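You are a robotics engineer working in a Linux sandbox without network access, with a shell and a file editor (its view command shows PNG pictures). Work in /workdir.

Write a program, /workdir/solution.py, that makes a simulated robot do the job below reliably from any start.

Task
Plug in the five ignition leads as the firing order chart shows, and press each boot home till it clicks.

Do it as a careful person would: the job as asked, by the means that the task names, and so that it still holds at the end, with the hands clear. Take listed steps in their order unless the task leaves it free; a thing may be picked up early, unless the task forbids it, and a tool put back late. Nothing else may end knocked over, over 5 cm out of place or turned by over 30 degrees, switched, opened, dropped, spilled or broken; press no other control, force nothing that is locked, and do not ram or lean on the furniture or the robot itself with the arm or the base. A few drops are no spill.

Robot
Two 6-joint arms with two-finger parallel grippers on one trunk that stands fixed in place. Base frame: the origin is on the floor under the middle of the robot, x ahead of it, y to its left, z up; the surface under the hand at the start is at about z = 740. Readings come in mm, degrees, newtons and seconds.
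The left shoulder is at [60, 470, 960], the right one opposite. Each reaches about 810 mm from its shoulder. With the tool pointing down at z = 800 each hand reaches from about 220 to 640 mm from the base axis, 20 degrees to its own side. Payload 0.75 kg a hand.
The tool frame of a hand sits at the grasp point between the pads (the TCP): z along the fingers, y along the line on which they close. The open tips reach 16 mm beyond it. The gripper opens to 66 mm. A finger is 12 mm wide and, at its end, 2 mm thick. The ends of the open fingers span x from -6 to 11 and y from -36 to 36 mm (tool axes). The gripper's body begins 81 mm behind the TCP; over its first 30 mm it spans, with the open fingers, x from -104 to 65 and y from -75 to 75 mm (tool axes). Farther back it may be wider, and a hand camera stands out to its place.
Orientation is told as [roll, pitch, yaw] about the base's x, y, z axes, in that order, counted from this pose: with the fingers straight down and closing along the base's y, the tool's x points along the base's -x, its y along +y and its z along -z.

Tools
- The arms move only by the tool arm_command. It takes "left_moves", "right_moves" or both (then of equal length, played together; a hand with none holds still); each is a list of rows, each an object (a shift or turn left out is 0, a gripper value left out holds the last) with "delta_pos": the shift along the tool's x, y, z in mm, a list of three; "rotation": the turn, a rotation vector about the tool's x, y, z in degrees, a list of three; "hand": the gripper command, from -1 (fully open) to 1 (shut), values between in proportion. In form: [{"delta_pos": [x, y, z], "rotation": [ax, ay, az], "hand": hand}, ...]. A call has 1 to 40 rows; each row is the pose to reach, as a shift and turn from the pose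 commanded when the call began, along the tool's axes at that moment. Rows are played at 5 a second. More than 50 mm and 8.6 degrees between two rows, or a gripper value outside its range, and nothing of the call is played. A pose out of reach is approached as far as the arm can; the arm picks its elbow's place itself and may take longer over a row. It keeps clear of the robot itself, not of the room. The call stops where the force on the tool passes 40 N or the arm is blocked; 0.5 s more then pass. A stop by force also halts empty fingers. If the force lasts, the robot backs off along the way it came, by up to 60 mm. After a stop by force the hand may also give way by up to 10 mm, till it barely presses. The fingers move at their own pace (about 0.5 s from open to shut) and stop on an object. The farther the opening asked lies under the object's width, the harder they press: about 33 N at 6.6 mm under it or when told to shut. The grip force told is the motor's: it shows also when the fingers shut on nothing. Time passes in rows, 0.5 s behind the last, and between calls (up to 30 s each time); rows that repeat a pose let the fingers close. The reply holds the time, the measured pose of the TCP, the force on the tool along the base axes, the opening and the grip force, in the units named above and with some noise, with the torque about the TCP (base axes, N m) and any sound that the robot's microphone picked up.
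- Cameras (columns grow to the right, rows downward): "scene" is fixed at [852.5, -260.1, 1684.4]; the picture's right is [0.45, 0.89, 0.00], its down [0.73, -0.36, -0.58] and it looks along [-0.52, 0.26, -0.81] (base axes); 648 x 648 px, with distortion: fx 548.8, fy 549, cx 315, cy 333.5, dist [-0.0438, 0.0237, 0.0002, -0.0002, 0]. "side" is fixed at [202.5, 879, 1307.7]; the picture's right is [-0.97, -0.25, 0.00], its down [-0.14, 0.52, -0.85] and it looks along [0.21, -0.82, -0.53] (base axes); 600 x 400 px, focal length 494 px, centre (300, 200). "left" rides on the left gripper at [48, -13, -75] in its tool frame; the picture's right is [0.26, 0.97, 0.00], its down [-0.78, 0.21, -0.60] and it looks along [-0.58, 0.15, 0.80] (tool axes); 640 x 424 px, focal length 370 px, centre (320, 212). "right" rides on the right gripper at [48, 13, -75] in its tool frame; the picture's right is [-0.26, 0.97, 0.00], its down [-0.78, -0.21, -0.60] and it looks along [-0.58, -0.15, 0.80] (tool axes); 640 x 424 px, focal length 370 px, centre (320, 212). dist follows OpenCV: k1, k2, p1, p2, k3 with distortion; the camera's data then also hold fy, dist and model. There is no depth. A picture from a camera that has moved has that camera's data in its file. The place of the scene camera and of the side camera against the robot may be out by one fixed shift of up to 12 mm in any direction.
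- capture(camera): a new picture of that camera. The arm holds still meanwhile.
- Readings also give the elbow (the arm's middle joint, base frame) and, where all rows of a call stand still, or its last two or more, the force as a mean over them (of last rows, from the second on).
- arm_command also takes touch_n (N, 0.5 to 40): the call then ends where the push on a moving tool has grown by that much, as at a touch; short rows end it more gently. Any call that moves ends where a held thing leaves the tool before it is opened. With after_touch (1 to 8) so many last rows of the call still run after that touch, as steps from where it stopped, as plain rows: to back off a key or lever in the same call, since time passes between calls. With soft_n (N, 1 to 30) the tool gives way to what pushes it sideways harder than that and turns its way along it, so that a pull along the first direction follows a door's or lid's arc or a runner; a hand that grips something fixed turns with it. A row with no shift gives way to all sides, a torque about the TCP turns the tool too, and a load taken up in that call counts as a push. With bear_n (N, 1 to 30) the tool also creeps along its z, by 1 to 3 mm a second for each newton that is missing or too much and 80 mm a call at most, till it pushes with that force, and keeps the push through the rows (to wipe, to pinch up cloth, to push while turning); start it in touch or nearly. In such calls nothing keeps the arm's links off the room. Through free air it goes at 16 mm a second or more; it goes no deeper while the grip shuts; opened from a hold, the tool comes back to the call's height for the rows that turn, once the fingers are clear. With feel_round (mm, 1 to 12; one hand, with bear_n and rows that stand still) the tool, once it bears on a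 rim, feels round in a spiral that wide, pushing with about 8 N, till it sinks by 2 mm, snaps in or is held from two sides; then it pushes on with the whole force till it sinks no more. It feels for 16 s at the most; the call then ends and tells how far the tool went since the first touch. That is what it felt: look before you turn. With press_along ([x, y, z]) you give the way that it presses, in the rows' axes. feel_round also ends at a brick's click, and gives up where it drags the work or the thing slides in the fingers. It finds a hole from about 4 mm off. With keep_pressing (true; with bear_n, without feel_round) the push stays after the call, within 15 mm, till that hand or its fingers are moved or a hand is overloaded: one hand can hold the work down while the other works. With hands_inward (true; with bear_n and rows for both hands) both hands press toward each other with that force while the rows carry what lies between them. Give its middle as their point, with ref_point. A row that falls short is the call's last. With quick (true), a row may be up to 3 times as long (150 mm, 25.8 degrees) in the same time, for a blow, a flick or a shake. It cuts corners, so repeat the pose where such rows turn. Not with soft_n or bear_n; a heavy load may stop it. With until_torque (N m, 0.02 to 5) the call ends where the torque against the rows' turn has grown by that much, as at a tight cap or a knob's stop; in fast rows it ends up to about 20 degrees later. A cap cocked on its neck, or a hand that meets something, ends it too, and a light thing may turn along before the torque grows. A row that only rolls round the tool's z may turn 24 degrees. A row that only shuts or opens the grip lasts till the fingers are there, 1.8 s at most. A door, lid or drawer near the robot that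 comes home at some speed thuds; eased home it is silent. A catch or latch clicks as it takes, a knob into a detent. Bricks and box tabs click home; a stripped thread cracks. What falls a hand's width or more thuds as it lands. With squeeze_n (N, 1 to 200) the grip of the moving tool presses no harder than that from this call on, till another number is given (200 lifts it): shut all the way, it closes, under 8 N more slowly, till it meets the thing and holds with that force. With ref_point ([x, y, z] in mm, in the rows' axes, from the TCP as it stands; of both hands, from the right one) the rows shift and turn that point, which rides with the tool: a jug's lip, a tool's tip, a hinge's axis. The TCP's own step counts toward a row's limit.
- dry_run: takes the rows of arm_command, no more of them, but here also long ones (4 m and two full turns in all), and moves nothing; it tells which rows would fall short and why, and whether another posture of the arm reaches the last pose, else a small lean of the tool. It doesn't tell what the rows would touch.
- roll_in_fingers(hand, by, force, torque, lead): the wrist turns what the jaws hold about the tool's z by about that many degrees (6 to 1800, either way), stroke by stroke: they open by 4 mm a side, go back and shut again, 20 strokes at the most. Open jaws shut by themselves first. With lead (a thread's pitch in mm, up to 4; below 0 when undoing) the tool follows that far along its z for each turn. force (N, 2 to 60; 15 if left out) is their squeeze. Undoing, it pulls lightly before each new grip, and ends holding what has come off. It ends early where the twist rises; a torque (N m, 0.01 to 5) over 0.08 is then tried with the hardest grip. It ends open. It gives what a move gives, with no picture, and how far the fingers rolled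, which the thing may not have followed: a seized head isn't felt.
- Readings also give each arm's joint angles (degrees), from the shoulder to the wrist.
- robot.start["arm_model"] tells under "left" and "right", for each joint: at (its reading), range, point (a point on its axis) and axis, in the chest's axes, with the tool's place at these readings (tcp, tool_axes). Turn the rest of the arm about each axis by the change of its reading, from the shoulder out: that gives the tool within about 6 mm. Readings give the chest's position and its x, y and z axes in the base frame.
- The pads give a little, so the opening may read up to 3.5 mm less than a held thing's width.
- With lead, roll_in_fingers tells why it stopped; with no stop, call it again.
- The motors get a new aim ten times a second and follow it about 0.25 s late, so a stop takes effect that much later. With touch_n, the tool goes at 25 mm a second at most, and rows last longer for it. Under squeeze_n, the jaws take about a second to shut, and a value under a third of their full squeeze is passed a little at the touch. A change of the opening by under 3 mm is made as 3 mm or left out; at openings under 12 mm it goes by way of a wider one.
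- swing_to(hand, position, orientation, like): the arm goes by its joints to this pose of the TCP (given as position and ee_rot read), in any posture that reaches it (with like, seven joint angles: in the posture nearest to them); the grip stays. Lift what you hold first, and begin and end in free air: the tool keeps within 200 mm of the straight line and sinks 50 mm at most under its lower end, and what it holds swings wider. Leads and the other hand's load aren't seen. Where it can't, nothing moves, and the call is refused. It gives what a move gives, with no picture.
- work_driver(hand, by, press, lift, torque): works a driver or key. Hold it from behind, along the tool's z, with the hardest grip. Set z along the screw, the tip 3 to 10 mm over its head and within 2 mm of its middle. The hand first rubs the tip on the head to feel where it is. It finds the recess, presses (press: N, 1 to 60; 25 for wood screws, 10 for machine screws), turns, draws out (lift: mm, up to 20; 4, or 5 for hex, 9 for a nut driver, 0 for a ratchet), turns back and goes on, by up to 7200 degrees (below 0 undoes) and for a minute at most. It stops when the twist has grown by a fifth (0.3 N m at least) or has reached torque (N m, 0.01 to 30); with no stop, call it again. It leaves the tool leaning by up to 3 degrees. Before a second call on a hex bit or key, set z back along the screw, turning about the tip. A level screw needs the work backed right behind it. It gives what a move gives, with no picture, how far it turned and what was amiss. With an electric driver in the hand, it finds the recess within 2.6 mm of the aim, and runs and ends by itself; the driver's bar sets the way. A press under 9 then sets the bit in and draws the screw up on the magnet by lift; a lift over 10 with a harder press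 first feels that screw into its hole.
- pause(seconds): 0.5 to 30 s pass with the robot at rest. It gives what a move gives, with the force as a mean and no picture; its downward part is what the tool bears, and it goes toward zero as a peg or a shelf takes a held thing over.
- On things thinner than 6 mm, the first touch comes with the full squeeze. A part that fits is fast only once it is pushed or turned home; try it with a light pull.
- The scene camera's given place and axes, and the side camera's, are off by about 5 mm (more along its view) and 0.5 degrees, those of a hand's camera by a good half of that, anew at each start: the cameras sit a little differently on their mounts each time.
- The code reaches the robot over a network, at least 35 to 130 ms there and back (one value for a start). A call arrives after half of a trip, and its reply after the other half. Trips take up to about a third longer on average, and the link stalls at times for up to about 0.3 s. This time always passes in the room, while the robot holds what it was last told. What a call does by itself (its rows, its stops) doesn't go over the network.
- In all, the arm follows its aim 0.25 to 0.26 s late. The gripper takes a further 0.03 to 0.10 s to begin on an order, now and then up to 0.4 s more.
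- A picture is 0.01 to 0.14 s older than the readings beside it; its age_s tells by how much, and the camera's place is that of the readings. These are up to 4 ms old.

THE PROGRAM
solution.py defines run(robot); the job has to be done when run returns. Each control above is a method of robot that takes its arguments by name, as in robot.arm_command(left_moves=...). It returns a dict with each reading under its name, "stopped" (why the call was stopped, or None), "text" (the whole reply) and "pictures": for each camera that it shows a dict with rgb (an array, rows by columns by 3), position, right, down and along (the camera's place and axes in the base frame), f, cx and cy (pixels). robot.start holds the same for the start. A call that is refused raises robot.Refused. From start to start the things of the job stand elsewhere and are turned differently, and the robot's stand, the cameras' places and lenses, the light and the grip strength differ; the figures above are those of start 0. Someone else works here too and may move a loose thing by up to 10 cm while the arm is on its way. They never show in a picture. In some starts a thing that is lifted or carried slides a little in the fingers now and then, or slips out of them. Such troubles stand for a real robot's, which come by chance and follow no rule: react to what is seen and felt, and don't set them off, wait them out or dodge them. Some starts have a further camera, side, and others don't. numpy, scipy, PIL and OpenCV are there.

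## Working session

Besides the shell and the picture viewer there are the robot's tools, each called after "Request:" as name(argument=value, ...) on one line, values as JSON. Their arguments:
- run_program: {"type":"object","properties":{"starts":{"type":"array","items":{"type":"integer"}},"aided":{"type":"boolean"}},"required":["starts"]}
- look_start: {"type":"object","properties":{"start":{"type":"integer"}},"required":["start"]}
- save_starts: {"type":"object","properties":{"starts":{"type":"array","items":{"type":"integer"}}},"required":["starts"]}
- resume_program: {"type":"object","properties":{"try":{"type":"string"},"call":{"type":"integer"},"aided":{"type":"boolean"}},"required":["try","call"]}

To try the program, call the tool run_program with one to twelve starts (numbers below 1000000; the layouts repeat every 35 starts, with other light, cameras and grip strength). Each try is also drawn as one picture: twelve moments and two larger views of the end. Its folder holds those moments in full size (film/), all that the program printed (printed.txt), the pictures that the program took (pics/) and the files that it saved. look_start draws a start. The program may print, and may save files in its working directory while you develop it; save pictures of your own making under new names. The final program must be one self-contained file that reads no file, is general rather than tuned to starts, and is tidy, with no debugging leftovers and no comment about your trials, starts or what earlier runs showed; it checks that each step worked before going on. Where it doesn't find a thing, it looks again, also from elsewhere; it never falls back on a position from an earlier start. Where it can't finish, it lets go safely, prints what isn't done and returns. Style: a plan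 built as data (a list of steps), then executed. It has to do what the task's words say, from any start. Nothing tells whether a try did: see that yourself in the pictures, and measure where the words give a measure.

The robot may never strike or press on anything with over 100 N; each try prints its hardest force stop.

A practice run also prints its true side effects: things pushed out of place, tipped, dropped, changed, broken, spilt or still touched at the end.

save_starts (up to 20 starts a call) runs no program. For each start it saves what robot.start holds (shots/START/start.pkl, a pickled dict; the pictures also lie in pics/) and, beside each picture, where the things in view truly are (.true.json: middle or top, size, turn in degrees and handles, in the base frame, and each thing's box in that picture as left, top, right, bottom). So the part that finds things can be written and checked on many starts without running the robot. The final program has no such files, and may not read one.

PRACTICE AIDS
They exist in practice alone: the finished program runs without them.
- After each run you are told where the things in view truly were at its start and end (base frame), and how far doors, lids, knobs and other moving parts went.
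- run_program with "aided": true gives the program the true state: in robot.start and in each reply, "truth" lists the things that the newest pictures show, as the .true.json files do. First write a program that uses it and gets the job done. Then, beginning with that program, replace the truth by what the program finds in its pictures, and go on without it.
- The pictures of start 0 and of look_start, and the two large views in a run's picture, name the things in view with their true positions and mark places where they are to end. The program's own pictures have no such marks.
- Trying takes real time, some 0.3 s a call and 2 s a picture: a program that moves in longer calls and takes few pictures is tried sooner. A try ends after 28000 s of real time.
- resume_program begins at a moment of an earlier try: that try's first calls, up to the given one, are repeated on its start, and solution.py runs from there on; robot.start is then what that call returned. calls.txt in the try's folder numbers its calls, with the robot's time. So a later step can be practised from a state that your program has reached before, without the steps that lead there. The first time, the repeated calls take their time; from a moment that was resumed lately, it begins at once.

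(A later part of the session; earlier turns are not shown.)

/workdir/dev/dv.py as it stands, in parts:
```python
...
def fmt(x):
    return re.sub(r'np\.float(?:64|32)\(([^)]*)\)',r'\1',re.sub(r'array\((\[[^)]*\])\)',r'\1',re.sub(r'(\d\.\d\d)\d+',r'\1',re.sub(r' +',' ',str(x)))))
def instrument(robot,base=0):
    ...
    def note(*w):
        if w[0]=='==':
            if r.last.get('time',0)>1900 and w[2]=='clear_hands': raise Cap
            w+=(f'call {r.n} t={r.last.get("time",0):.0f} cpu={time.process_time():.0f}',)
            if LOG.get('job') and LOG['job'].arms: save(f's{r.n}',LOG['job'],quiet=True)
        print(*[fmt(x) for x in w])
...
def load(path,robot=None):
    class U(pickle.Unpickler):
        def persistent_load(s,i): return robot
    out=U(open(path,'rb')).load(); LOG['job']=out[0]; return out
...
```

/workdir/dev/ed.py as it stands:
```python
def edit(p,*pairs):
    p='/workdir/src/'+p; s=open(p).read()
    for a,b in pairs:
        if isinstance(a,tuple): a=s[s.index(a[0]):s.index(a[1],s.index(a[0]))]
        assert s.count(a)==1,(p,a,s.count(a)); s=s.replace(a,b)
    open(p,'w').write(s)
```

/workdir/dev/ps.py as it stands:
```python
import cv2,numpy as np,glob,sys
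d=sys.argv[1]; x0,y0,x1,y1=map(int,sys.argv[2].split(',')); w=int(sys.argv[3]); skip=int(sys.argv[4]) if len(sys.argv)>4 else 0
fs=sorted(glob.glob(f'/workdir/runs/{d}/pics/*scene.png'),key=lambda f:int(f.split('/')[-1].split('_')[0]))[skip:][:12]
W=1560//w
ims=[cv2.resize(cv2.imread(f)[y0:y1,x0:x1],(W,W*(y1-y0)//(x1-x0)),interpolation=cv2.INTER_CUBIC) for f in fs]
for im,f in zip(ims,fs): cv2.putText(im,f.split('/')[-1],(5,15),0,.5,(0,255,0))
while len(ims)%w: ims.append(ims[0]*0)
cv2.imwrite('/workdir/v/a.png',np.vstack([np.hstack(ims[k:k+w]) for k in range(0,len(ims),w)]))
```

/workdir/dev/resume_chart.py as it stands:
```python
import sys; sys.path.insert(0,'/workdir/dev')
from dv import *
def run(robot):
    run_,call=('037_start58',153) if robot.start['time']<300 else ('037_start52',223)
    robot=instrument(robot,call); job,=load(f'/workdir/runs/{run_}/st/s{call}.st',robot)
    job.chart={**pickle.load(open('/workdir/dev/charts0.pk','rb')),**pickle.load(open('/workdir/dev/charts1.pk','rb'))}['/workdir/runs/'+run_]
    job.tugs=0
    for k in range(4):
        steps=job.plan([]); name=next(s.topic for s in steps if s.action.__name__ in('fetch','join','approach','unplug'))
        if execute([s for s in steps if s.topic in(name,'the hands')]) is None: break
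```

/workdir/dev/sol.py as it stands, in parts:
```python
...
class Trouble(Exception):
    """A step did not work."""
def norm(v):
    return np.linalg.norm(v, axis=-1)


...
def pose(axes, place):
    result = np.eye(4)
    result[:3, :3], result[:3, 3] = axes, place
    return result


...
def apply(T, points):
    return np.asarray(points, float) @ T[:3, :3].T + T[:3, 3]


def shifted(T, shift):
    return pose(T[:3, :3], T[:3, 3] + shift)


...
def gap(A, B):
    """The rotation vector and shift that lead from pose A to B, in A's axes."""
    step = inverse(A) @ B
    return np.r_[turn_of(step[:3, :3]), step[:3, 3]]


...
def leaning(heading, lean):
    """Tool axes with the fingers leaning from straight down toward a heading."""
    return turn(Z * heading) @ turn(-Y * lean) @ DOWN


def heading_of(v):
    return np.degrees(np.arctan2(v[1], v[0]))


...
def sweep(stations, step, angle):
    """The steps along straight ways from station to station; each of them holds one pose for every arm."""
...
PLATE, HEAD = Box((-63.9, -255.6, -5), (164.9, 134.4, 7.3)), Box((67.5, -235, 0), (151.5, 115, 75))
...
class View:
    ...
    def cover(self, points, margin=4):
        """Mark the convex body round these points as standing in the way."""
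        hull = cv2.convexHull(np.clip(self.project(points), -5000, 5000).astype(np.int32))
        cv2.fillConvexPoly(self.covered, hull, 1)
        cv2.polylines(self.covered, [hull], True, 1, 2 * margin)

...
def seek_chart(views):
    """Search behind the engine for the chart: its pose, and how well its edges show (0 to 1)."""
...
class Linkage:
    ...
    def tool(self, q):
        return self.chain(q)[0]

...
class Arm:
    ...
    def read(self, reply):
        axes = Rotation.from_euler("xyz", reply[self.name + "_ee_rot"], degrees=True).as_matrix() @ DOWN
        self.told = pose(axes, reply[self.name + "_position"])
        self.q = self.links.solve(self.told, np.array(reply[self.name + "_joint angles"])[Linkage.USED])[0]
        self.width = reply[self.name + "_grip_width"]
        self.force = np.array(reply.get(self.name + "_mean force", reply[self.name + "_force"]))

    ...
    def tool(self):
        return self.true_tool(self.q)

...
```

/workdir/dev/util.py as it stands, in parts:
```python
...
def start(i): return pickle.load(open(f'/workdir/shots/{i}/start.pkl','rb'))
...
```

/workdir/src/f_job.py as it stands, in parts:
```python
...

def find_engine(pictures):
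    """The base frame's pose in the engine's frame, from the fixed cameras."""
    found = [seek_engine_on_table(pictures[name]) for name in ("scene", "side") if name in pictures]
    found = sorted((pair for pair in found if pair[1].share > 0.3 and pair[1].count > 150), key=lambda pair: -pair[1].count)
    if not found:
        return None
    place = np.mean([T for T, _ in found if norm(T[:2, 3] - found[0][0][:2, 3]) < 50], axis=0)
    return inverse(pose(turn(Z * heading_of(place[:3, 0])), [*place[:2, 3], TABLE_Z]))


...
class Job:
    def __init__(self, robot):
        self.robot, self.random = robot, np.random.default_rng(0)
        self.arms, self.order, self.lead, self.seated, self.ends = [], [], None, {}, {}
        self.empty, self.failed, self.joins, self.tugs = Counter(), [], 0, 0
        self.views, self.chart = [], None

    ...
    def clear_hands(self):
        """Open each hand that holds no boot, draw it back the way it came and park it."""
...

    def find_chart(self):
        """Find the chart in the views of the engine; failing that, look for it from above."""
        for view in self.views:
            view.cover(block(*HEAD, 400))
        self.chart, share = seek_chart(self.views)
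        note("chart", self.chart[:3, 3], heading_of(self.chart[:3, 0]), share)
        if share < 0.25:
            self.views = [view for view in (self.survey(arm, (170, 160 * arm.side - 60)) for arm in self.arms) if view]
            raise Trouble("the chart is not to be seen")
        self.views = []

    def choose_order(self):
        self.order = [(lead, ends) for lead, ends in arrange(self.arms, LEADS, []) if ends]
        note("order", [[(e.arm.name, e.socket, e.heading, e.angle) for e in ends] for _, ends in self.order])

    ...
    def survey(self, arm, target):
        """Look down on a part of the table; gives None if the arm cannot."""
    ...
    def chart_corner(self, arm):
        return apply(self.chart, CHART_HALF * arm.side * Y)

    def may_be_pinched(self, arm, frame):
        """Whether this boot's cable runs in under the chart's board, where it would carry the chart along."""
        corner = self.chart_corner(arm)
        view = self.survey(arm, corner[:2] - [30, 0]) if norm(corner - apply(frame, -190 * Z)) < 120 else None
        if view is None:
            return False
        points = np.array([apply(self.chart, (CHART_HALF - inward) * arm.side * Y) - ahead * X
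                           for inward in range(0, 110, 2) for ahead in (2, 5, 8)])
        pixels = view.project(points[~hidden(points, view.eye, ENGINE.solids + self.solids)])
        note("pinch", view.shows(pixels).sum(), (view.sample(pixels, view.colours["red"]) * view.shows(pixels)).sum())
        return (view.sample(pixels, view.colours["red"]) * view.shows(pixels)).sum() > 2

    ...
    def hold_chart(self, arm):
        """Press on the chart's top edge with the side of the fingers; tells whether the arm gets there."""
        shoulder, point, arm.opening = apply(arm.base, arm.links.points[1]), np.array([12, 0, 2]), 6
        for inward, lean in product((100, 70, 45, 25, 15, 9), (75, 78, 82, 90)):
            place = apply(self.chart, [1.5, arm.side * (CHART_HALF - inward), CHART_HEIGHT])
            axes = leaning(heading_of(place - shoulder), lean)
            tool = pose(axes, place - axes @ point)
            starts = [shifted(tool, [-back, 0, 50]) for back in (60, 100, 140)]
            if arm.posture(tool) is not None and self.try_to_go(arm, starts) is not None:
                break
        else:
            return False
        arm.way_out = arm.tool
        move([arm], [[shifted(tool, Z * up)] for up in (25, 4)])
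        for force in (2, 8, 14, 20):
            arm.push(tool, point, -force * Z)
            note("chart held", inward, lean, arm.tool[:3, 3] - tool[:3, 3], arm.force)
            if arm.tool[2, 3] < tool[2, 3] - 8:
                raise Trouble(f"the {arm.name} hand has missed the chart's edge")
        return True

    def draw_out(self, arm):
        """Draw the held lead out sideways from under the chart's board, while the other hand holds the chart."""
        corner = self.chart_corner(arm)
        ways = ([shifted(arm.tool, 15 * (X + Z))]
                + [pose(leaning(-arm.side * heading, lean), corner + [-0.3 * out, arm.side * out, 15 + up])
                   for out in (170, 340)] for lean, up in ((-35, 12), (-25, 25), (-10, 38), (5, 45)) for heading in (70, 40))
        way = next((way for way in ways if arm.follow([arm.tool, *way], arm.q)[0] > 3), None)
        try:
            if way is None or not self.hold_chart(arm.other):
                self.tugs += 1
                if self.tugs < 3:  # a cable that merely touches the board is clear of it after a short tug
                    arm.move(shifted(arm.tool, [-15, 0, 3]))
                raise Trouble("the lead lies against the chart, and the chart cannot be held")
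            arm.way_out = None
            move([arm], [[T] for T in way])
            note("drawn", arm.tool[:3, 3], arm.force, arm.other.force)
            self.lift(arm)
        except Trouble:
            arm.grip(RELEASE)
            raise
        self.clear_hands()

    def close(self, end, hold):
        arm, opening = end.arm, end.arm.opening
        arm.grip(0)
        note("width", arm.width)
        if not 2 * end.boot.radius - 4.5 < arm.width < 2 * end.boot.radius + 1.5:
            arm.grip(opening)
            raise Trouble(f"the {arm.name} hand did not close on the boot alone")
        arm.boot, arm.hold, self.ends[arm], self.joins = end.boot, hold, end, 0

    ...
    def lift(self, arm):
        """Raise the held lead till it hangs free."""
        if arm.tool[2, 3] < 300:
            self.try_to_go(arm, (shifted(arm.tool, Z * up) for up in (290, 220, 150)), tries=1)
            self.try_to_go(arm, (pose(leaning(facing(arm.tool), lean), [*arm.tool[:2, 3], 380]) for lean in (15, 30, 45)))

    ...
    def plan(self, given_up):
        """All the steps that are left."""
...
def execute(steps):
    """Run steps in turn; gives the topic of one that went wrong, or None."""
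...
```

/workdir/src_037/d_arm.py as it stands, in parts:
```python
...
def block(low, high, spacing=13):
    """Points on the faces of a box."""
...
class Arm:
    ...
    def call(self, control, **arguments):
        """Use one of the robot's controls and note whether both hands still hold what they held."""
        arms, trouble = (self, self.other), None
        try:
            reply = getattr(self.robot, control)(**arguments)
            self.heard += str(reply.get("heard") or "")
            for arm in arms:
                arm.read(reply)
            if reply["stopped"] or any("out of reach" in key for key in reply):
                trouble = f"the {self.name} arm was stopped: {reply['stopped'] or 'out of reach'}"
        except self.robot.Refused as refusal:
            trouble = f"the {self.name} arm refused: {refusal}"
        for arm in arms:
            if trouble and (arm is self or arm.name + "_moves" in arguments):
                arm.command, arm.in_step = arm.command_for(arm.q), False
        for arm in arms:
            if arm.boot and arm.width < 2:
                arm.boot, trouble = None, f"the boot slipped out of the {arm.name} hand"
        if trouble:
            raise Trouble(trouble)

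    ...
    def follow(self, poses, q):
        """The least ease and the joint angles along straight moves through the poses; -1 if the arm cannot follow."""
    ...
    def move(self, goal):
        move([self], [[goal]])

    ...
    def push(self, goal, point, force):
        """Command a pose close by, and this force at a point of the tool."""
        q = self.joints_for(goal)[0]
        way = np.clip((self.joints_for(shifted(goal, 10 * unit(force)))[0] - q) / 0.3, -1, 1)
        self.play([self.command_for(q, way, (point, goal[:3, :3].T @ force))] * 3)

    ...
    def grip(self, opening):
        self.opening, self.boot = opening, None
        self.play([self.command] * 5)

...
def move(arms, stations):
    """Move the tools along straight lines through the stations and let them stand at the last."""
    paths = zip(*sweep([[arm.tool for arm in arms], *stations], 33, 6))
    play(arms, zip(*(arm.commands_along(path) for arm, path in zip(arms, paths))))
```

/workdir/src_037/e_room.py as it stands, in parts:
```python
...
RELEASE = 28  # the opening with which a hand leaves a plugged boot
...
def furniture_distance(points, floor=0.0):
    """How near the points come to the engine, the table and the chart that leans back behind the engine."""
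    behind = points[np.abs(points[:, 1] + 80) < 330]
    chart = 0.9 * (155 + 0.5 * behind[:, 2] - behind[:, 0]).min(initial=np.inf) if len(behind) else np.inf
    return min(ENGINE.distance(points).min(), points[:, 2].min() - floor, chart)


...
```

```bash
cd /workdir; tail -27 runs/049_start52/log.txt | cut -c1-200; python3 dev/ps.py 049_start52 40,270,648,648 3 0
```

```text
v0@225 survey left 40 [(1.0, 1.0, [-20.43, 201.65, 8.98])]
route ['left'] 1 0 46.24
v1@227 pinch 165 11.15
route ['left'] 1 0 35.12
v2@229 outer [([-18.75, 254.18, 6.45], 0.29), ([-22.19, 253.35, 9.04], 0.92)]
route ['left'] 1 0 67.55
v3@231 refind [ 1.09 -0.15 -0. 0.58 -0.27 -1.75] [1.0]
v4@233 refind [-0.04 -0.01 -0. -0.05 -0.08 0.04] [0.93]
grasp Grasp(angle=np.int64(55), roll=0, bite=7.5, opening=34.0)
width 14.6
route ['right'] 1 0 189.10
chart held 15 78 [ 1.54 -4.34 4.23] [3.59 1.56 3.69]
chart held 15 78 [ 1.24 -3.71 -1.61] [3.8 3.72 6.13]
chart held 15 78 [ 1.05 -3.63 -1.82] [ 0.38 -0.94 9.22]
chart held 15 78 [ 1.86 -3.26 -1.83] [-3.13 -3.57 13.61]
saved held call 244
[ 3.01 253.51 31.63] [-6.1 1.1 0.5] [ 3.85 -198.38 299.24] [ 3.9 2.9 14.8]
[ 59.93 332.31 31.5 ] [-2.1 0.5 -0.5] [ 3.73 -198.33 299.19] [ 3.3 1.6 14.6]
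[116.25 413.94 32.82] [-6.9 0.6 0.7] [ 3.7 -198.23 299.06] [ 1.9 1.9 14.5]
[113.31 431.04 31.84] [ 3.1 -0.9 -0.5] [ 3.7 -198.23 299.06] [ 2.9 1. 14.4]
[107.05 442.26 30.57] [ 1.2 -4. -1.3] [ 3.55 -197.94 298.96] [ 1.4 0.4 13.5]
[101.79 459.76 31.56] [-5.1 -4. -0.5] [ 2.06 -194.77 297.88] [ 2.5 2.7 15.1]
[ 99.26 474.08 31.78] [ 7.9 -7. -2.5] [ 0.42 -191.75 296.92] [ 2.3 2.4 13.7]
[ 93.84 492.35 32.59] [-3.4 -8.9 0.4] [ -2.58 -186.44 295.65] [ 0.8 2.5 13.5]
[ 89.67 512.07 31.38] [ 2.6 -10.3 -2.4] [ -5.58 -180.92 293.92] [ 1.2 3.9 14.1]
[ 90.57 521.14 32.71] [ 2.9 -13.7 -0.2] [ -6.71 -179.32 293.49] [ 1.8 3.3 13.1]
[ 67.16 583.86 32.2 ] [ 3.7 0.6 -2.6] [ -6.87 -178.47 293.17] [ 0.9 3.3 13.8]
```

View /workdir/v/a.png

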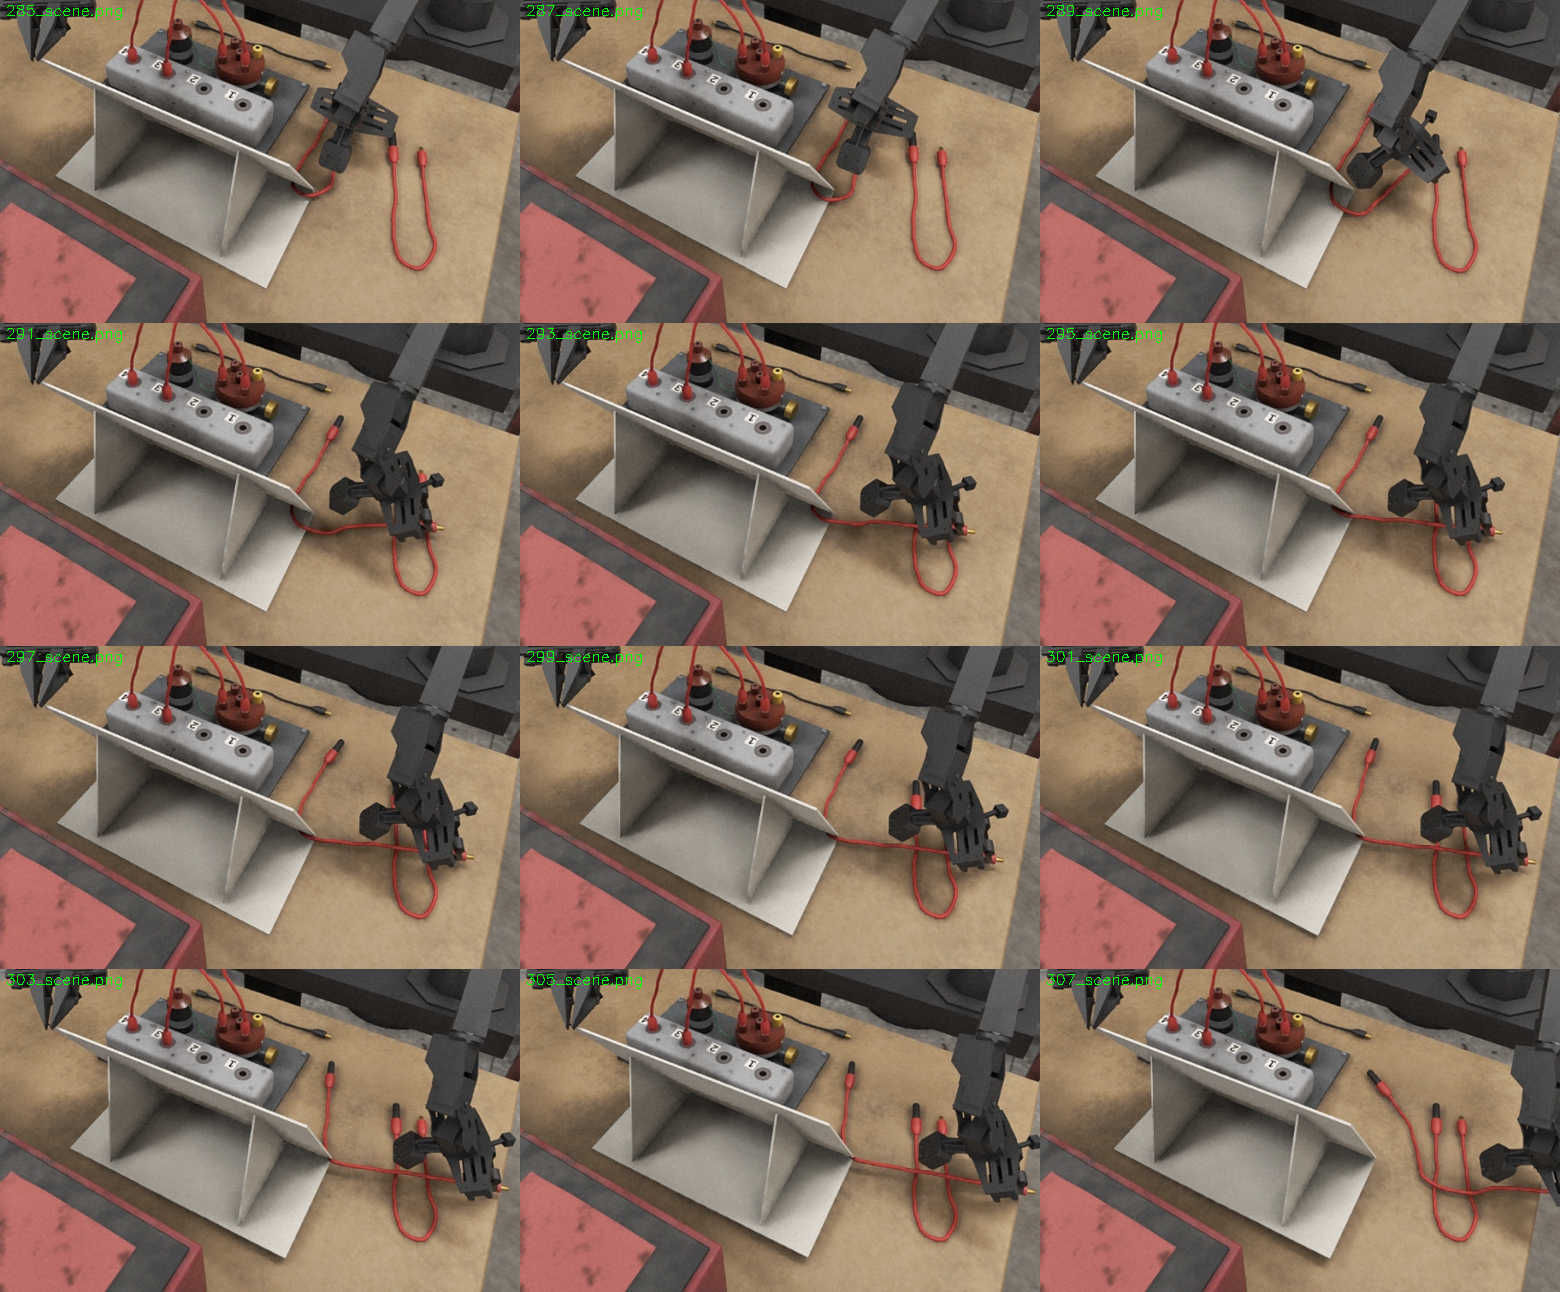

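```bash
cd /workdir/dev; python3 - <<'E'
from ed import edit
edit('f_job.py',('for force in (2, 8, 14, 20):','for force in (3, 10, 20, 30):'))
E
sh build.sh; cp resume_chart.py ../solution.py
```

```text
(no output)
```

Request:
resume_program(try="037_start52", call=223)

```text
start 52: the program ran to its end; ended at 629 s after 107 calls; force stops 0; side effects: spark lead a is still touched; spark lead b is still touched; ignition chart is still touched; picture: runs/050_start52/film.png
truly, at the start (base frame, mm): red ignition lead middle [531.0, 514.0, 744.0]; red short boot middle [405.0, 499.0, 748.0], turned 108.0 degrees; red long boot middle [410.0, 446.0, 749.0], turned 108.0 degrees; red ignition lead middle [498.0, 339.0, 746.0]; red short boot middle [374.0, 363.0, 748.0], turned 91.0 degrees; red long boot middle [363.0, 311.0, 749.0], turned 90.0 degrees; red ignition lead middle [442.0, -242.0, 744.0]; red short boot middle [326.0, -193.0, 748.0], turned 79.0 degrees; red long boot middle [304.0, -242.0, 749.0], turned 78.0 degrees; red ignition lead middle [477.0, -457.0, 744.0]; red short boot middle [382.0, -374.0, 748.0], turned 60.0 degrees; red long boot middle [346.0, -413.0, 749.0], turned 60.0 degrees; black ignition lead middle [268.0, 86.0, 744.0]; black short boot middle [263.0, 243.0, 748.0], turned 2.0 degrees; black short boot middle [274.0, -71.0, 748.0], turned -178.0 degrees; firing order chart middle [668.0, 144.0, 874.0], turned -89.0 degrees
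truly, at the end (base frame, mm): red ignition lead middle [549.0, 539.0, 744.0]; red short boot middle [426.0, 503.0, 748.0], turned 116.0 degrees; red long boot middle [432.0, 482.0, 749.0], turned 102.0 degrees; red ignition lead middle [486.0, 91.0, 926.0]; red short boot middle [325.0, 108.0, 882.0], turned 16.0 degrees; red long boot middle [531.0, 143.0, 891.0], turned -81.0 degrees; red ignition lead middle [465.0, 26.0, 931.0]; red short boot middle [425.0, 135.0, 843.0], turned 52.0 degrees; red long boot middle [508.0, 7.0, 811.0], turned 96.0 degrees; red ignition lead middle [455.0, -15.0, 943.0]; red short boot middle [424.0, 84.0, 843.0], turned 107.0 degrees; red long boot middle [508.0, -78.0, 811.0], turned 90.0 degrees; black ignition lead middle [268.0, 86.0, 744.0]; black short boot middle [263.0, 243.0, 748.0], turned 2.0 degrees; black short boot middle [274.0, -71.0, 748.0], turned -178.0 degrees; firing order chart middle [436.0, 264.0, 966.0], turned 81.0 degrees
```

```bash
cd /workdir; grep -v "^route\|push" runs/050_start52/log.txt | cut -c1-200 | head -60
```

```text
== the hands clear_hands call 223 t=390 cpu=0
== red lead 2 fetch call 223 t=390 cpu=0
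v0@225 survey left 40 [(1.0, 1.0, [-20.57, 201.64, 9.27])]
v1@227 pinch 165 10.03
v2@229 outer [([-22.39, 253.28, 9.45], 0.78), ([-22.18, 253.31, 8.92], 0.92)]
v3@231 refind [ 0.38 -0.03 -0. 0.54 -0.03 -1.73] [1.0]
v4@233 refind [-0.03 -0.05 -0. -0.07 -0.05 -0.04] [0.97]
grasp Grasp(angle=np.int64(55), roll=0, bite=7.5, opening=34.0)
width 14.6
chart held 15 78 [ 1.14 -3.55 1.14] [3.61 1.15 3.45]
chart held 15 78 [ 1.52 -3.85 -1.56] [10.44 7.66 8.56]
chart held 15 78 [ 1.03 -3.78 -1.86] [-8.77 -7.01 12.1 ]
chart held 15 78 [ 1.33 -3.57 -2.05] [-13.03 -11.35 18.63]
  [244 arm_command] {'stopped': 'stopped in row 22 (left hand): the arm was blocked; the commanded pose is now the measured one'}
red lead 2: the left arm was stopped: stopped in row 22 (left hand): the arm was blocked; the commanded pose is now the measured one
== the hands clear_hands call 245 t=430 cpu=2
== red lead 2 fetch call 249 t=444 cpu=2
v5@251 survey left 40 [(1.0, 1.0, [-14.38, 203.17, 9.65])]
v6@253 pinch 165 0.0
v7@255 refind [-0.33 -0.11 -0. 0.69 0.65 -1.33] [0.99]
v8@260 refind [-0.19 -0.07 -0. 0.36 -0.13 -0.13] [0.89]
grasp Grasp(angle=np.int64(49), roll=0, bite=7.5, opening=34.0)
width 16.3
== red lead 2 join call 263 t=464 cpu=3
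v9@269 hang [(0.84, [-101.81, -16.78, 69.3 ], [ 0.15, -0.02, -0.99])]
hang offset [ 43.59 54.3 -280.07]
sides -55 [(0.88, 121, 55), (0.86, 131, 55), (0.82, 101, 62)]
v10@273 hang []
  [274 arm_command] {'right hand out of reach, approached as far as the arm can': "row 6 (row 6: the arm can't take that pose from this posture; short by 14.0 mm and 4.0 degrees)"}
red lead 2: the right arm was stopped: out of reach
== the hands clear_hands call 274 t=495 cpu=7
== red lead 2 join call 276 t=500 cpu=7
v11@282 hang [(0.49, [-102.67, -110.38, 54.94], [ 0.2 , 0.01, -0.98])]
hang offset [ 118.62 -2.19 -295.01]
sides -55 []
sides -30 []
sides -80 []
sides -5 []
sides -105 []
sides 20 []
sides -130 []
sides 45 []
sides -155 []
v12@285 hang [(0.69, [-105.04, -110.8 , 55.77], [ 0.25, 0.12, -0.96])]
v13@287 hang [(0.98, [-100.85, -109.44, 53.29], [ 0.22, 0.11, -0.97])]
sides -55 [(-0.31, 103, 55), (-0.46, 103, 62)]
hang offset [ 116.15 1.35 -298.51]
sides -55 []
sides -30 []
sides -80 []
sides -5 []
sides -105 []
sides 20 []
sides -130 []
sides 45 []
sides -155 []
red lead 2: the hanging boot does not come handy
== the hands clear_hands call 287 t=0 cpu=10
== red lead 2 join call 288 t=535 cpu=10
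v14@294 hang [(0.52, [-101.8 , -105.49, 56.12], [ 0.23, 0.06, -0.97])]
```

```bash
cd /workdir/dev; python3 - <<'E'
from dv import *
np.set_printoptions(precision=1,suppress=True,linewidth=200)
job,=load('/workdir/runs/037_start52/st/s223.st'); h=job.arms[0]
R=rec.load('/workdir/runs/050_start52')
for n,(c,a,r) in enumerate(R[:24]):
    if n>=19 and c=='arm_command':
        h.read(r); h.other.read(r); print(n,[(k,len(v)) for k,v in a.items()],h.tool[:3,3],h.force,h.other.tool[:3,3],h.other.force)
        if r['stopped']:
            print(r['text']); print(np.array([m['delta_pos'] for m in a['left_moves']]))
E
grep -h "blocked" ../runs/0[23]*/log.txt | cut -c1-150 | sort | uniq -c | sort -rn | head -5; grep -h "can't take that pose" ../runs/0[34]*/log.txt | cut -c1-220 | head -12
```

```text
19 [('right_moves', 3)] [-11.6 253.4  17.3] [ 1.4 -0.1 -0.3] [ 328.4 -163.3  275.6] [-8.8 -7.  12.1]
20 [('right_moves', 3)] [-11.6 253.4  17.3] [ 1.1 -0.3  0.1] [ 328.7 -163.1  275.5] [-13.  -11.3  18.6]
21 [('left_moves', 24)] [ 99.7 515.6  30.9] [ 6.5 -0.7 -1.4] [ 315.1 -142.1  275.6] [-10.3  -6.7  -1.2]
      1 sol.Trouble: the left arm was stopped: stopped in row 3 (left hand): the arm was blocked; the commanded pose is now the measured one
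      1   [55 arm_command] {'stopped': 'stopped in row 3 (left hand): the arm was blocked; the commanded pose is now the measured one', 'stops so far': 1, 'st
  [499 arm_command] {'right hand out of reach, approached as far as the arm can': "row 3 (row 3: the arm can't take that pose from this posture; short by 6.0 mm and 2.0 degrees)"}
  [173 arm_command] {'right hand out of reach, approached as far as the arm can': "row 6 (row 6: the arm can't take that pose from this posture; short by 7.0 mm and 2.0 degrees)"}
  [473 arm_command] {'right hand out of reach, approached as far as the arm can': "row 9 (row 9: the arm can't take that pose from this posture; short by 14.0 mm and 4.0 degrees)"}
  [492 arm_command] {'right hand out of reach, approached as far as the arm can': "row 9 (row 9: the arm can't take that pose from this posture; short by 11.0 mm and 5.0 degrees)"}
  [263 arm_command] {'right hand out of reach, approached as far as the arm can': "row 7 (row 7: the arm can't take that pose from this posture; short by 7.0 mm and 2.0 degrees)"}
  [451 arm_command] {'right hand out of reach, approached as far as the arm can': "row 10 (row 10: the arm can't take that pose from this posture; short by 19.0 mm and 5.0 degrees)"}
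  [938 arm_command] {'right hand out of reach, approached as far as the arm can': "row 7 (row 7: the arm can't take that pose from this posture; short by 5.0 mm and 3.0 degrees)"}
  [1046 arm_command] {'right hand out of reach, approached as far as the arm can': "row 4 (row 4: the arm can't take that pose from this posture; short by 4.0 mm and 2.0 degrees)"}
  [1049 arm_command] {'right hand out of reach, approached as far as the arm can': "row 3 (row 3: the arm can't take that pose from this posture; short by 5.0 mm and 2.0 degrees)"}
  [1052 arm_command] {'right hand out of reach, approached as far as the arm can': "row 1 (row 1: the arm can't take that pose from this posture; short by 17.0 mm and 7.0 degrees)"}
  [1055 arm_command] {'right hand out of reach, approached as far as the arm can': "row 1 (row 1: the arm can't take that pose from this posture; short by 9.0 mm and 7.0 degrees)"}
  [1058 arm_command] {'right hand out of reach, approached as far as the arm can': "row 1 (row 1: the arm can't take that pose from this posture; short by 9.0 mm and 7.0 degrees)"}Traceback (most recent call last):
  File "<stdin>", line 9, in <module>
KeyError: 'text'
```

```bash
cd /workdir/dev; python3 - <<'E'
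from ed import edit
edit('d_arm.py',
('''        arms, trouble = (self, self.other), None
''','''        arms, trouble, stopped = (self, self.other), None, None
'''),
('''            if reply["stopped"] or any("out of reach" in key for key in reply):
                trouble = f"the {self.name} arm was stopped: {reply['stopped'] or 'out of reach'}"
''','''            stopped = reply["stopped"]
            if stopped or any("out of reach" in key for key in reply):
                trouble = f"the {self.name} arm was stopped: {stopped or 'out of reach'}"
'''),
('''            if trouble and (arm is self or arm.name + "_moves" in arguments):''','''            if stopped or trouble and (arm is self or arm.name + "_moves" in arguments):'''))
edit('e_room.py',('behind = points[np.abs(points[:, 1] + 80) < 330]','behind = points[np.abs(points[:, 1] + 65) < 350]'))
edit('f_job.py',
('self.joins, self.tugs = ','self.joins, self.draws = '),
(('    def find_chart(self):','    def choose_order(self):'),'''    def find_chart(self):
        """Find the chart in the views of the engine or, once these are used up, in new ones from above."""
        views, self.views = self.views or [self.survey(arm, (170, 160 * arm.side - 60)) for arm in self.arms], []
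        views = [view for view in views if view]
        for view in views:
            view.cover(block(*HEAD, 400))
        chart, share = seek_chart(views) if views else (None, 0)
        note("chart", chart[:3, 3], heading_of(chart[:3, 0]), share)
        if share < 0.25:
            raise Trouble("the chart is not to be seen")
        self.chart = chart

'''),
(('''        corner = self.chart_corner(arm)
        view = self.survey(arm, corner''','''        if view is None:
            return False
        points = np.array([apply(self.chart'''),'''        if norm(self.chart_corner(arm) - apply(frame, -190 * Z)) > 120:
            return False
        if self.draws:
            self.find_chart()
        view = self.survey(arm, self.chart_corner(arm)[:2] - [30, 0])
'''),
('arm.push(tool, point, -force * Z)\n            note("chart held"','arm.push(tool, point, force * (0.2 * arm.side * Y - Z))\n            note("chart held"'),
(('    def draw_out(self, arm):','    def close(self, end, hold):'),'''    def draw_out(self, arm):
        """Draw the held lead out sideways from under the chart's board, while the other hand holds the chart."""
        corner, self.draws = self.chart_corner(arm), self.draws + 1
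        ways = ([shifted(arm.tool, 15 * (X + Z))]
                + [pose(leaning(-arm.side * heading, lean), corner + [SLANT * out, arm.side * out, 15 + up])
                   for out in (170, 350)] for lean, up in ((-35, 10), (-25, 25), (-10, 38), (5, 45)) for heading in (70, 40))
        way = next((way for way in ways if arm.follow([arm.tool, *way], arm.q)[0] > 3), None)
        try:
            if way is None or not self.hold_chart(arm.other):
                if self.draws < 3:  # a cable that merely touches the board is clear of it after a short tug
                    arm.move(shifted(arm.tool, [-15, 0, 3]))
                raise Trouble("the lead lies against the chart, and the chart cannot be held")
            move([arm], [[T] for T in way[:2]])
            for T, in sweep([[T] for T in way[1:]], 16, 10):
                arm.way_out = shifted(T, 70 * Z)
                arm.move(T)
                note("drawn", arm.tool[:3, 3], T[:3, 3] - arm.tool[:3, 3], arm.force, arm.other.tool[:3, 3], arm.other.force)
            if norm(gap(arm.tool, way[-1])[3:]) > 15:
                raise Trouble("the lead does not come out from under the chart")
            self.lift(arm)
        except Trouble:
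            arm.move(arm.tool)
            arm.way_out = shifted(arm.tool, 70 * Z)
            arm.grip(RELEASE)
            raise
        self.clear_hands()

'''),
('                arm.way_out = shifted(T, 70 * Z)\n',''),
('def find_engine(pictures):','SLANT = -0.2\n\n\ndef find_engine(pictures):'))
E
sh build.sh; cat > exp_chart.py <<'E'
import sys; sys.path.insert(0,'/workdir/dev')
from dv import *
def run(robot):
    run_,call=('037_start58',153) if robot.start['time']<300 else ('037_start52',223)
    robot=instrument(robot,call); job,=load(f'/workdir/runs/{run_}/st/s{call}.st',robot); job.draws=0; job.views=[]
    job.chart={**pickle.load(open('/workdir/dev/charts0.pk','rb')),**pickle.load(open('/workdir/dev/charts1.pk','rb'))}['/workdir/runs/'+run_]
    def stop(self,arm): robot.capture(camera='scene'); self.find_chart() if 0 else 0; raise Cap
    Job.let_go=stop; Job.join=lambda s,e: stop(s,0)
    steps=job.plan([]); name=next(s.topic for s in steps if s.action.__name__ in('fetch',))
    try: execute([s for s in steps if s.topic in(name,'the hands')])
    except Cap: pass
E
cp exp_chart.py ../solution.py
```

```text
(no output)
```

Request:
resume_program(try="037_start52", call=223)

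```text
start 52: the program ran to its end; ended at 455 s after 36 calls; force stops 0; side effects: spark lead a is still touched; picture: runs/051_start52/film.png
truly, at the start (base frame, mm): red ignition lead middle [531.0, 514.0, 744.0]; red short boot middle [405.0, 499.0, 748.0], turned 108.0 degrees; red long boot middle [410.0, 446.0, 749.0], turned 108.0 degrees; red ignition lead middle [498.0, 339.0, 746.0]; red short boot middle [374.0, 363.0, 748.0], turned 91.0 degrees; red long boot middle [363.0, 311.0, 749.0], turned 90.0 degrees; red ignition lead middle [442.0, -242.0, 744.0]; red short boot middle [326.0, -193.0, 748.0], turned 79.0 degrees; red long boot middle [304.0, -242.0, 749.0], turned 78.0 degrees; red ignition lead middle [477.0, -457.0, 744.0]; red short boot middle [382.0, -374.0, 748.0], turned 60.0 degrees; red long boot middle [346.0, -413.0, 749.0], turned 60.0 degrees; black ignition lead middle [268.0, 86.0, 744.0]; black short boot middle [263.0, 243.0, 748.0], turned 2.0 degrees; black short boot middle [274.0, -71.0, 748.0], turned -178.0 degrees; firing order chart middle [668.0, 144.0, 874.0], turned -89.0 degrees
truly, at the end (base frame, mm): red ignition lead middle [531.0, 515.0, 744.0]; red short boot middle [405.0, 499.0, 748.0], turned 109.0 degrees; red long boot middle [410.0, 448.0, 749.0], turned 107.0 degrees; red ignition lead middle [529.0, 577.0, 919.0]; red short boot middle [489.0, 713.0, 1051.0], turned 21.0 degrees; red long boot middle [444.0, 451.0, 765.0], turned 132.0 degrees; red ignition lead middle [476.0, 72.0, 953.0]; red short boot middle [424.0, 136.0, 843.0], turned 51.0 degrees; red long boot middle [508.0, 7.0, 811.0], turned 96.0 degrees; red ignition lead middle [469.0, 1.0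, 949.0]; red short boot middle [424.0, 84.0, 843.0], turned 107.0 degrees; red long boot middle [508.0, -78.0, 811.0], turned 90.0 degrees; black ignition lead middle [268.0, 86.0, 744.0]; black short boot middle [263.0, 243.0, 748.0], turned 2.0 degrees; black short boot middle [274.0, -71.0, 748.0], turned -178.0 degrees
```

```bash
cd /workdir; grep -v "^route\|push" runs/051_start52/log.txt | cut -c1-200 | tail -22
```

```text
v1@227 pinch 165 11.04
v2@229 outer [([-22.25, 253.32, 9.18], 0.81), ([-22.16, 253.27, 9.02], 0.92)]
v3@231 refind [ 0.49 -0.11 -0. 0.52 -0.2 -1.64] [1.0]
v4@233 refind [ 0.09 -0.07 -0. -0.08 -0.12 -0.07] [0.93]
grasp Grasp(angle=np.int64(55), roll=0, bite=7.5, opening=34.0)
width 14.6
chart held 15 78 [ 0.72 -4.41 4.84] [7.91 8.67 1.82]
chart held 15 78 [ 0.88 -5.15 -1.45] [-4.29 -2.07 4.71]
chart held 15 78 [ 0.81 -5.39 -1.75] [ 2.48 4.49 10.66]
chart held 15 78 [ 0.04 -5.4 -2.01] [-8.81 -2.98 14.03]
drawn [133.74 427.49 29.91] [-2.69 -0.22 1.39] [ 6.4 -0.1 -2.8] [ 327.71 -165.29 275.4 ] [-1.5 1.2 15.7]
drawn [130.2 438.81 30.01] [-2.16 3.46 1.29] [ 8.8 -1.7 -3. ] [ 327.74 -165.44 275.39] [-1.5 0.6 15. ]
drawn [127.12 447.89 31.99] [-2.08 9.37 -0.69] [-3.4 -2.9 0.5] [ 327.74 -165.44 275.39] [-1.8 0.9 13.9]
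drawn [127.43 456.65 30.11] [-5.39 15.61 1.19] [ 3.8 -4. -2.4] [ 327.83 -165.63 275.49] [-2.2 0.9 14.4]
drawn [125.8 464.52 29.92] [-6.76 22.74 1.38] [-0.5 -6.7 -1.4] [ 327.33 -164.92 275.4 ] [-2.5 0.2 16. ]
drawn [125.82 468. 29.89] [-9.78 34.26 1.41] [ 2.5 -8.8 -0.9] [ 327.45 -164.96 275.38] [-1.3 1.6 15.5]
drawn [122.17 483.79 30.11] [-9.13 33.47 1.19] [-3.3 -9.4 -0.9] [ 325.63 -162.16 275.91] [-2.3 0.8 15.8]
drawn [122.76 494.33 28.64] [-12.72 37.93 2.66] [ 1.6 -12.1 -0.8] [ 324.49 -160.4 275.89] [-1.8 2.4 14.4]
drawn [121.03 509.58 29.09] [-13.99 37.68 2.21] [ 7.5 -11.1 -1.8] [ 322.34 -156.92 276.08] [-2. 3.1 15.8]
drawn [123.45 514.29 28.83] [-19.41 47.97 2.47] [ 9.7 -13.6 -1.6] [ 322.24 -156.73 276.08] [-2.5 2.6 14.7]
drawn [102.87 579.03 34.32] [-1.83 -1.77 -3.02] [ 2.7 0.9 -0.2] [ 318.56 -151.15 276.09] [-2.9 3.6 15.5]
drawn [ 95.32 593.22 30.04] [ 2.73 -0.96 1.26] [-5.6 -1.3 -1.2] [ 318.78 -151.49 276.08] [-3.5 2.6 14.9]
```

```bash
cd /workdir/dev; python3 - <<'E'
s=open('exp_chart.py').read()
s=s.replace("    def stop(self,arm): robot.capture(camera='scene'); self.find_chart() if 0 else 0; raise Cap\n","""    lg=Job.let_go; F=job.chart; sol.SLANT=0.0
    def stop(self,arm):
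        lg(self,next(a for a in self.arms if a.boot)); robot.capture(camera='scene'); self.find_chart(); print('moved',fmt(apply(self.chart,150*Z)-apply(F,150*Z))); raise Cap
""")
open('exp_chart.py','w').write(s)
E
cp exp_chart.py ../solution.py
```

```text
(no output)
```

Request:
resume_program(try="037_start52", call=223)

```text
start 52: the program ran to its end; ended at 448 s after 34 calls; force stops 0; side effects: ignition chart is still touched; picture: runs/052_start52/film.png
truly, at the start (base frame, mm): red ignition lead middle [531.0, 514.0, 744.0]; red short boot middle [405.0, 499.0, 748.0], turned 108.0 degrees; red long boot middle [410.0, 446.0, 749.0], turned 108.0 degrees; red ignition lead middle [498.0, 339.0, 746.0]; red short boot middle [374.0, 363.0, 748.0], turned 91.0 degrees; red long boot middle [363.0, 311.0, 749.0], turned 90.0 degrees; red ignition lead middle [442.0, -242.0, 744.0]; red short boot middle [326.0, -193.0, 748.0], turned 79.0 degrees; red long boot middle [304.0, -242.0, 749.0], turned 78.0 degrees; red ignition lead middle [477.0, -457.0, 744.0]; red short boot middle [382.0, -374.0, 748.0], turned 60.0 degrees; red long boot middle [346.0, -413.0, 749.0], turned 60.0 degrees; black ignition lead middle [268.0, 86.0, 744.0]; black short boot middle [263.0, 243.0, 748.0], turned 2.0 degrees; black short boot middle [274.0, -71.0, 748.0], turned -178.0 degrees; firing order chart middle [668.0, 144.0, 874.0], turned -89.0 degrees
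truly, at the end (base frame, mm): red ignition lead middle [531.0, 514.0, 744.0]; red short boot middle [405.0, 499.0, 748.0], turned 109.0 degrees; red long boot middle [410.0, 446.0, 749.0], turned 108.0 degrees; red ignition lead middle [573.0, 452.0, 759.0]; red short boot middle [579.0, 647.0, 749.0], turned -2.0 degrees; red long boot middle [423.0, 321.0, 749.0], turned 110.0 degrees; red ignition lead middle [476.0, 72.0, 953.0]; red short boot middle [424.0, 136.0, 843.0], turned 51.0 degrees; red long boot middle [508.0, 7.0, 811.0], turned 96.0 degrees; red ignition lead middle [469.0, 1.0, 949.0]; red short boot middle [424.0, 84.0, 843.0], turned 107.0 degrees; red long boot middle [508.0, -78.0, 811.0], turned 90.0 degrees; black ignition lead middle [268.0, 86.0, 744.0]; black short boot middle [263.0, 243.0, 748.0], turned 2.0 degrees; black short boot middle [274.0, -71.0, 748.0], turned -178.0 degrees; firing order chart middle [687.0, 172.0, 891.0], turned -96.0 degrees
```

```bash
cd /workdir; grep -v "^route\|push" runs/052_start52/log.txt | cut -c1-200 | tail -18; python3 - <<'E'
import cv2,glob,numpy as np
ims=[cv2.imread(sorted(glob.glob(f'runs/{r}/pics/*scene.png'))[-1])[200:,:] for r in ('046_start52','051_start52','052_start52')]
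cv2.imwrite('v/a.png',np.hstack(ims))
E
```

```text
width 14.6
chart held 15 78 [ 0.85 -4.23 5.83] [7.48 8.06 1.32]
chart held 15 78 [ 0.74 -5.02 -1.46] [-2.59 -1.91 4.98]
chart held 15 78 [ 0.69 -4.94 -1.74] [ 7.37 9.01 11.23]
chart held 15 78 [ 0.19 -5.56 -2.03] [-5.14 -0.15 14.57]
drawn [169.5 428.71 30.04] [-1.46 -1.44 1.26] [ 0. 1.1 -1.8] [ 327.79 -165.41 275.27] [-0.3 3.6 14.9]
drawn [169.17 440.64 27.73] [-1.13 1.62 3.57] [10.4 -1.2 -3.9] [ 327.79 -165.41 275.27] [-0.4 3.6 14.6]
drawn [170.09 449. 31.32] [-2.05 8.26 -0.02] [ 0.7 -1.6 -1.3] [ 327.79 -165.41 275.27] [ 0.2 3. 15.1]
drawn [171.38 457.16 30.8 ] [-3.34 15.1 0.5 ] [-4.3 -5.3 0.9] [ 328.58 -166.61 275.38] [-1.2 2.1 15.1]
drawn [170.37 465.45 26.19] [-2.33 21.81 5.11] [-4.6 -4.5 -1.1] [ 328.08 -165.99 275.28] [-2.1 1.9 14.5]
drawn [175.13 472.27 29.52] [-7.09 29.99 1.78] [ 1.1 -6.7 -1.2] [ 328.2 -166.23 275.37] [-0.3 2.9 15.5]
drawn [175.94 476.29 27.43] [-7.9 40.97 3.87] [-2.2 -9.5 -1.6] [ 328.29 -166.32 275.47] [-0.8 2.5 15.7]
drawn [179.07 491.58 28.36] [-11.03 40.68 2.94] [ 4.4 -9.8 -0.9] [ 326.64 -163.94 275.77] [-1. 3. 15.8]
drawn [182.6 494.37 27.61] [-14.56 52.9 3.69] [ -0.2 -12.6 -1.2] [ 326.52 -163.7 275.78] [-1.6 3.5 15.4]
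drawn [184.24 514.23 29.29] [-16.2 48.03 2.01] [ -3.7 -11.4 0. ] [ 323.87 -159.5 276.07] [-1.2 4.2 15.5]
drawn [189.3 518.73 28.23] [-21.26 58.54 3.07] [ 6.3 -12.3 -1.9] [ 323.68 -159.31 276.07] [-1.2 3.7 15.7]
drawn [188.57 538.34 28.65] [-20.52 53.92 2.65] [ -8.2 -13.4 1.3] [ 320.12 -153.57 276.06] [-0.9 4. 15.1]
red lead 2: the lead does not come out from under the chartTraceback (most recent call last):
  File "<stdin>", line 2, in <module>
IndexError: list index out of range
```

View /workdir/v/a.png

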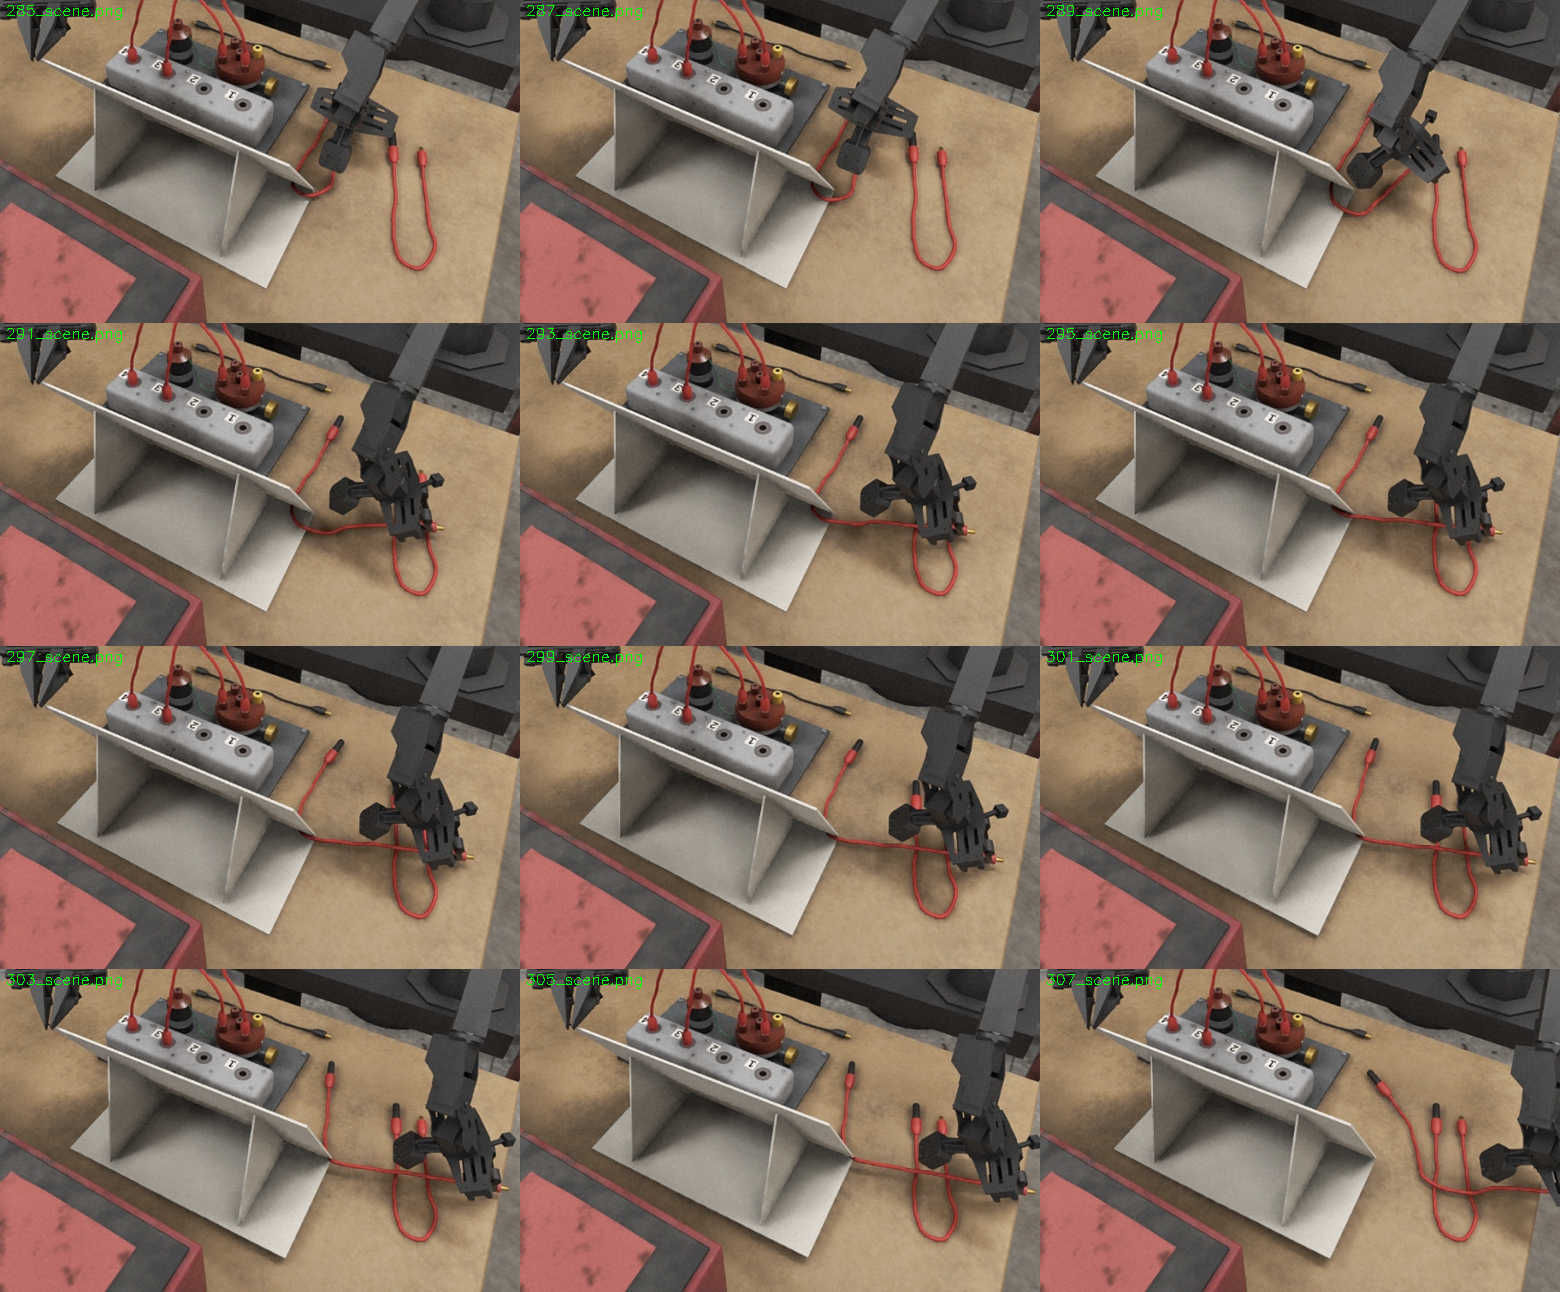

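```bash
cd /workdir/dev; python3 - <<'E'
from ed import edit
edit('f_job.py',
('SLANT = -0.2\n\n\n',''),
('[SLANT * out,','[-0.28 * out,'),('for out in (170, 350)]','for out in (170, 420)]'),
('''            if norm(gap(arm.tool, way[-1])[3:]) > 15:
                raise''','''                if norm(T[:3, 3] - corner) > 320 and norm(gap(arm.tool, T)[3:]) < 10:
                    break
            else:
                raise'''))
E
sh build.sh; cp exp_chart.py ../solution.py
```

```text
(no output)
```

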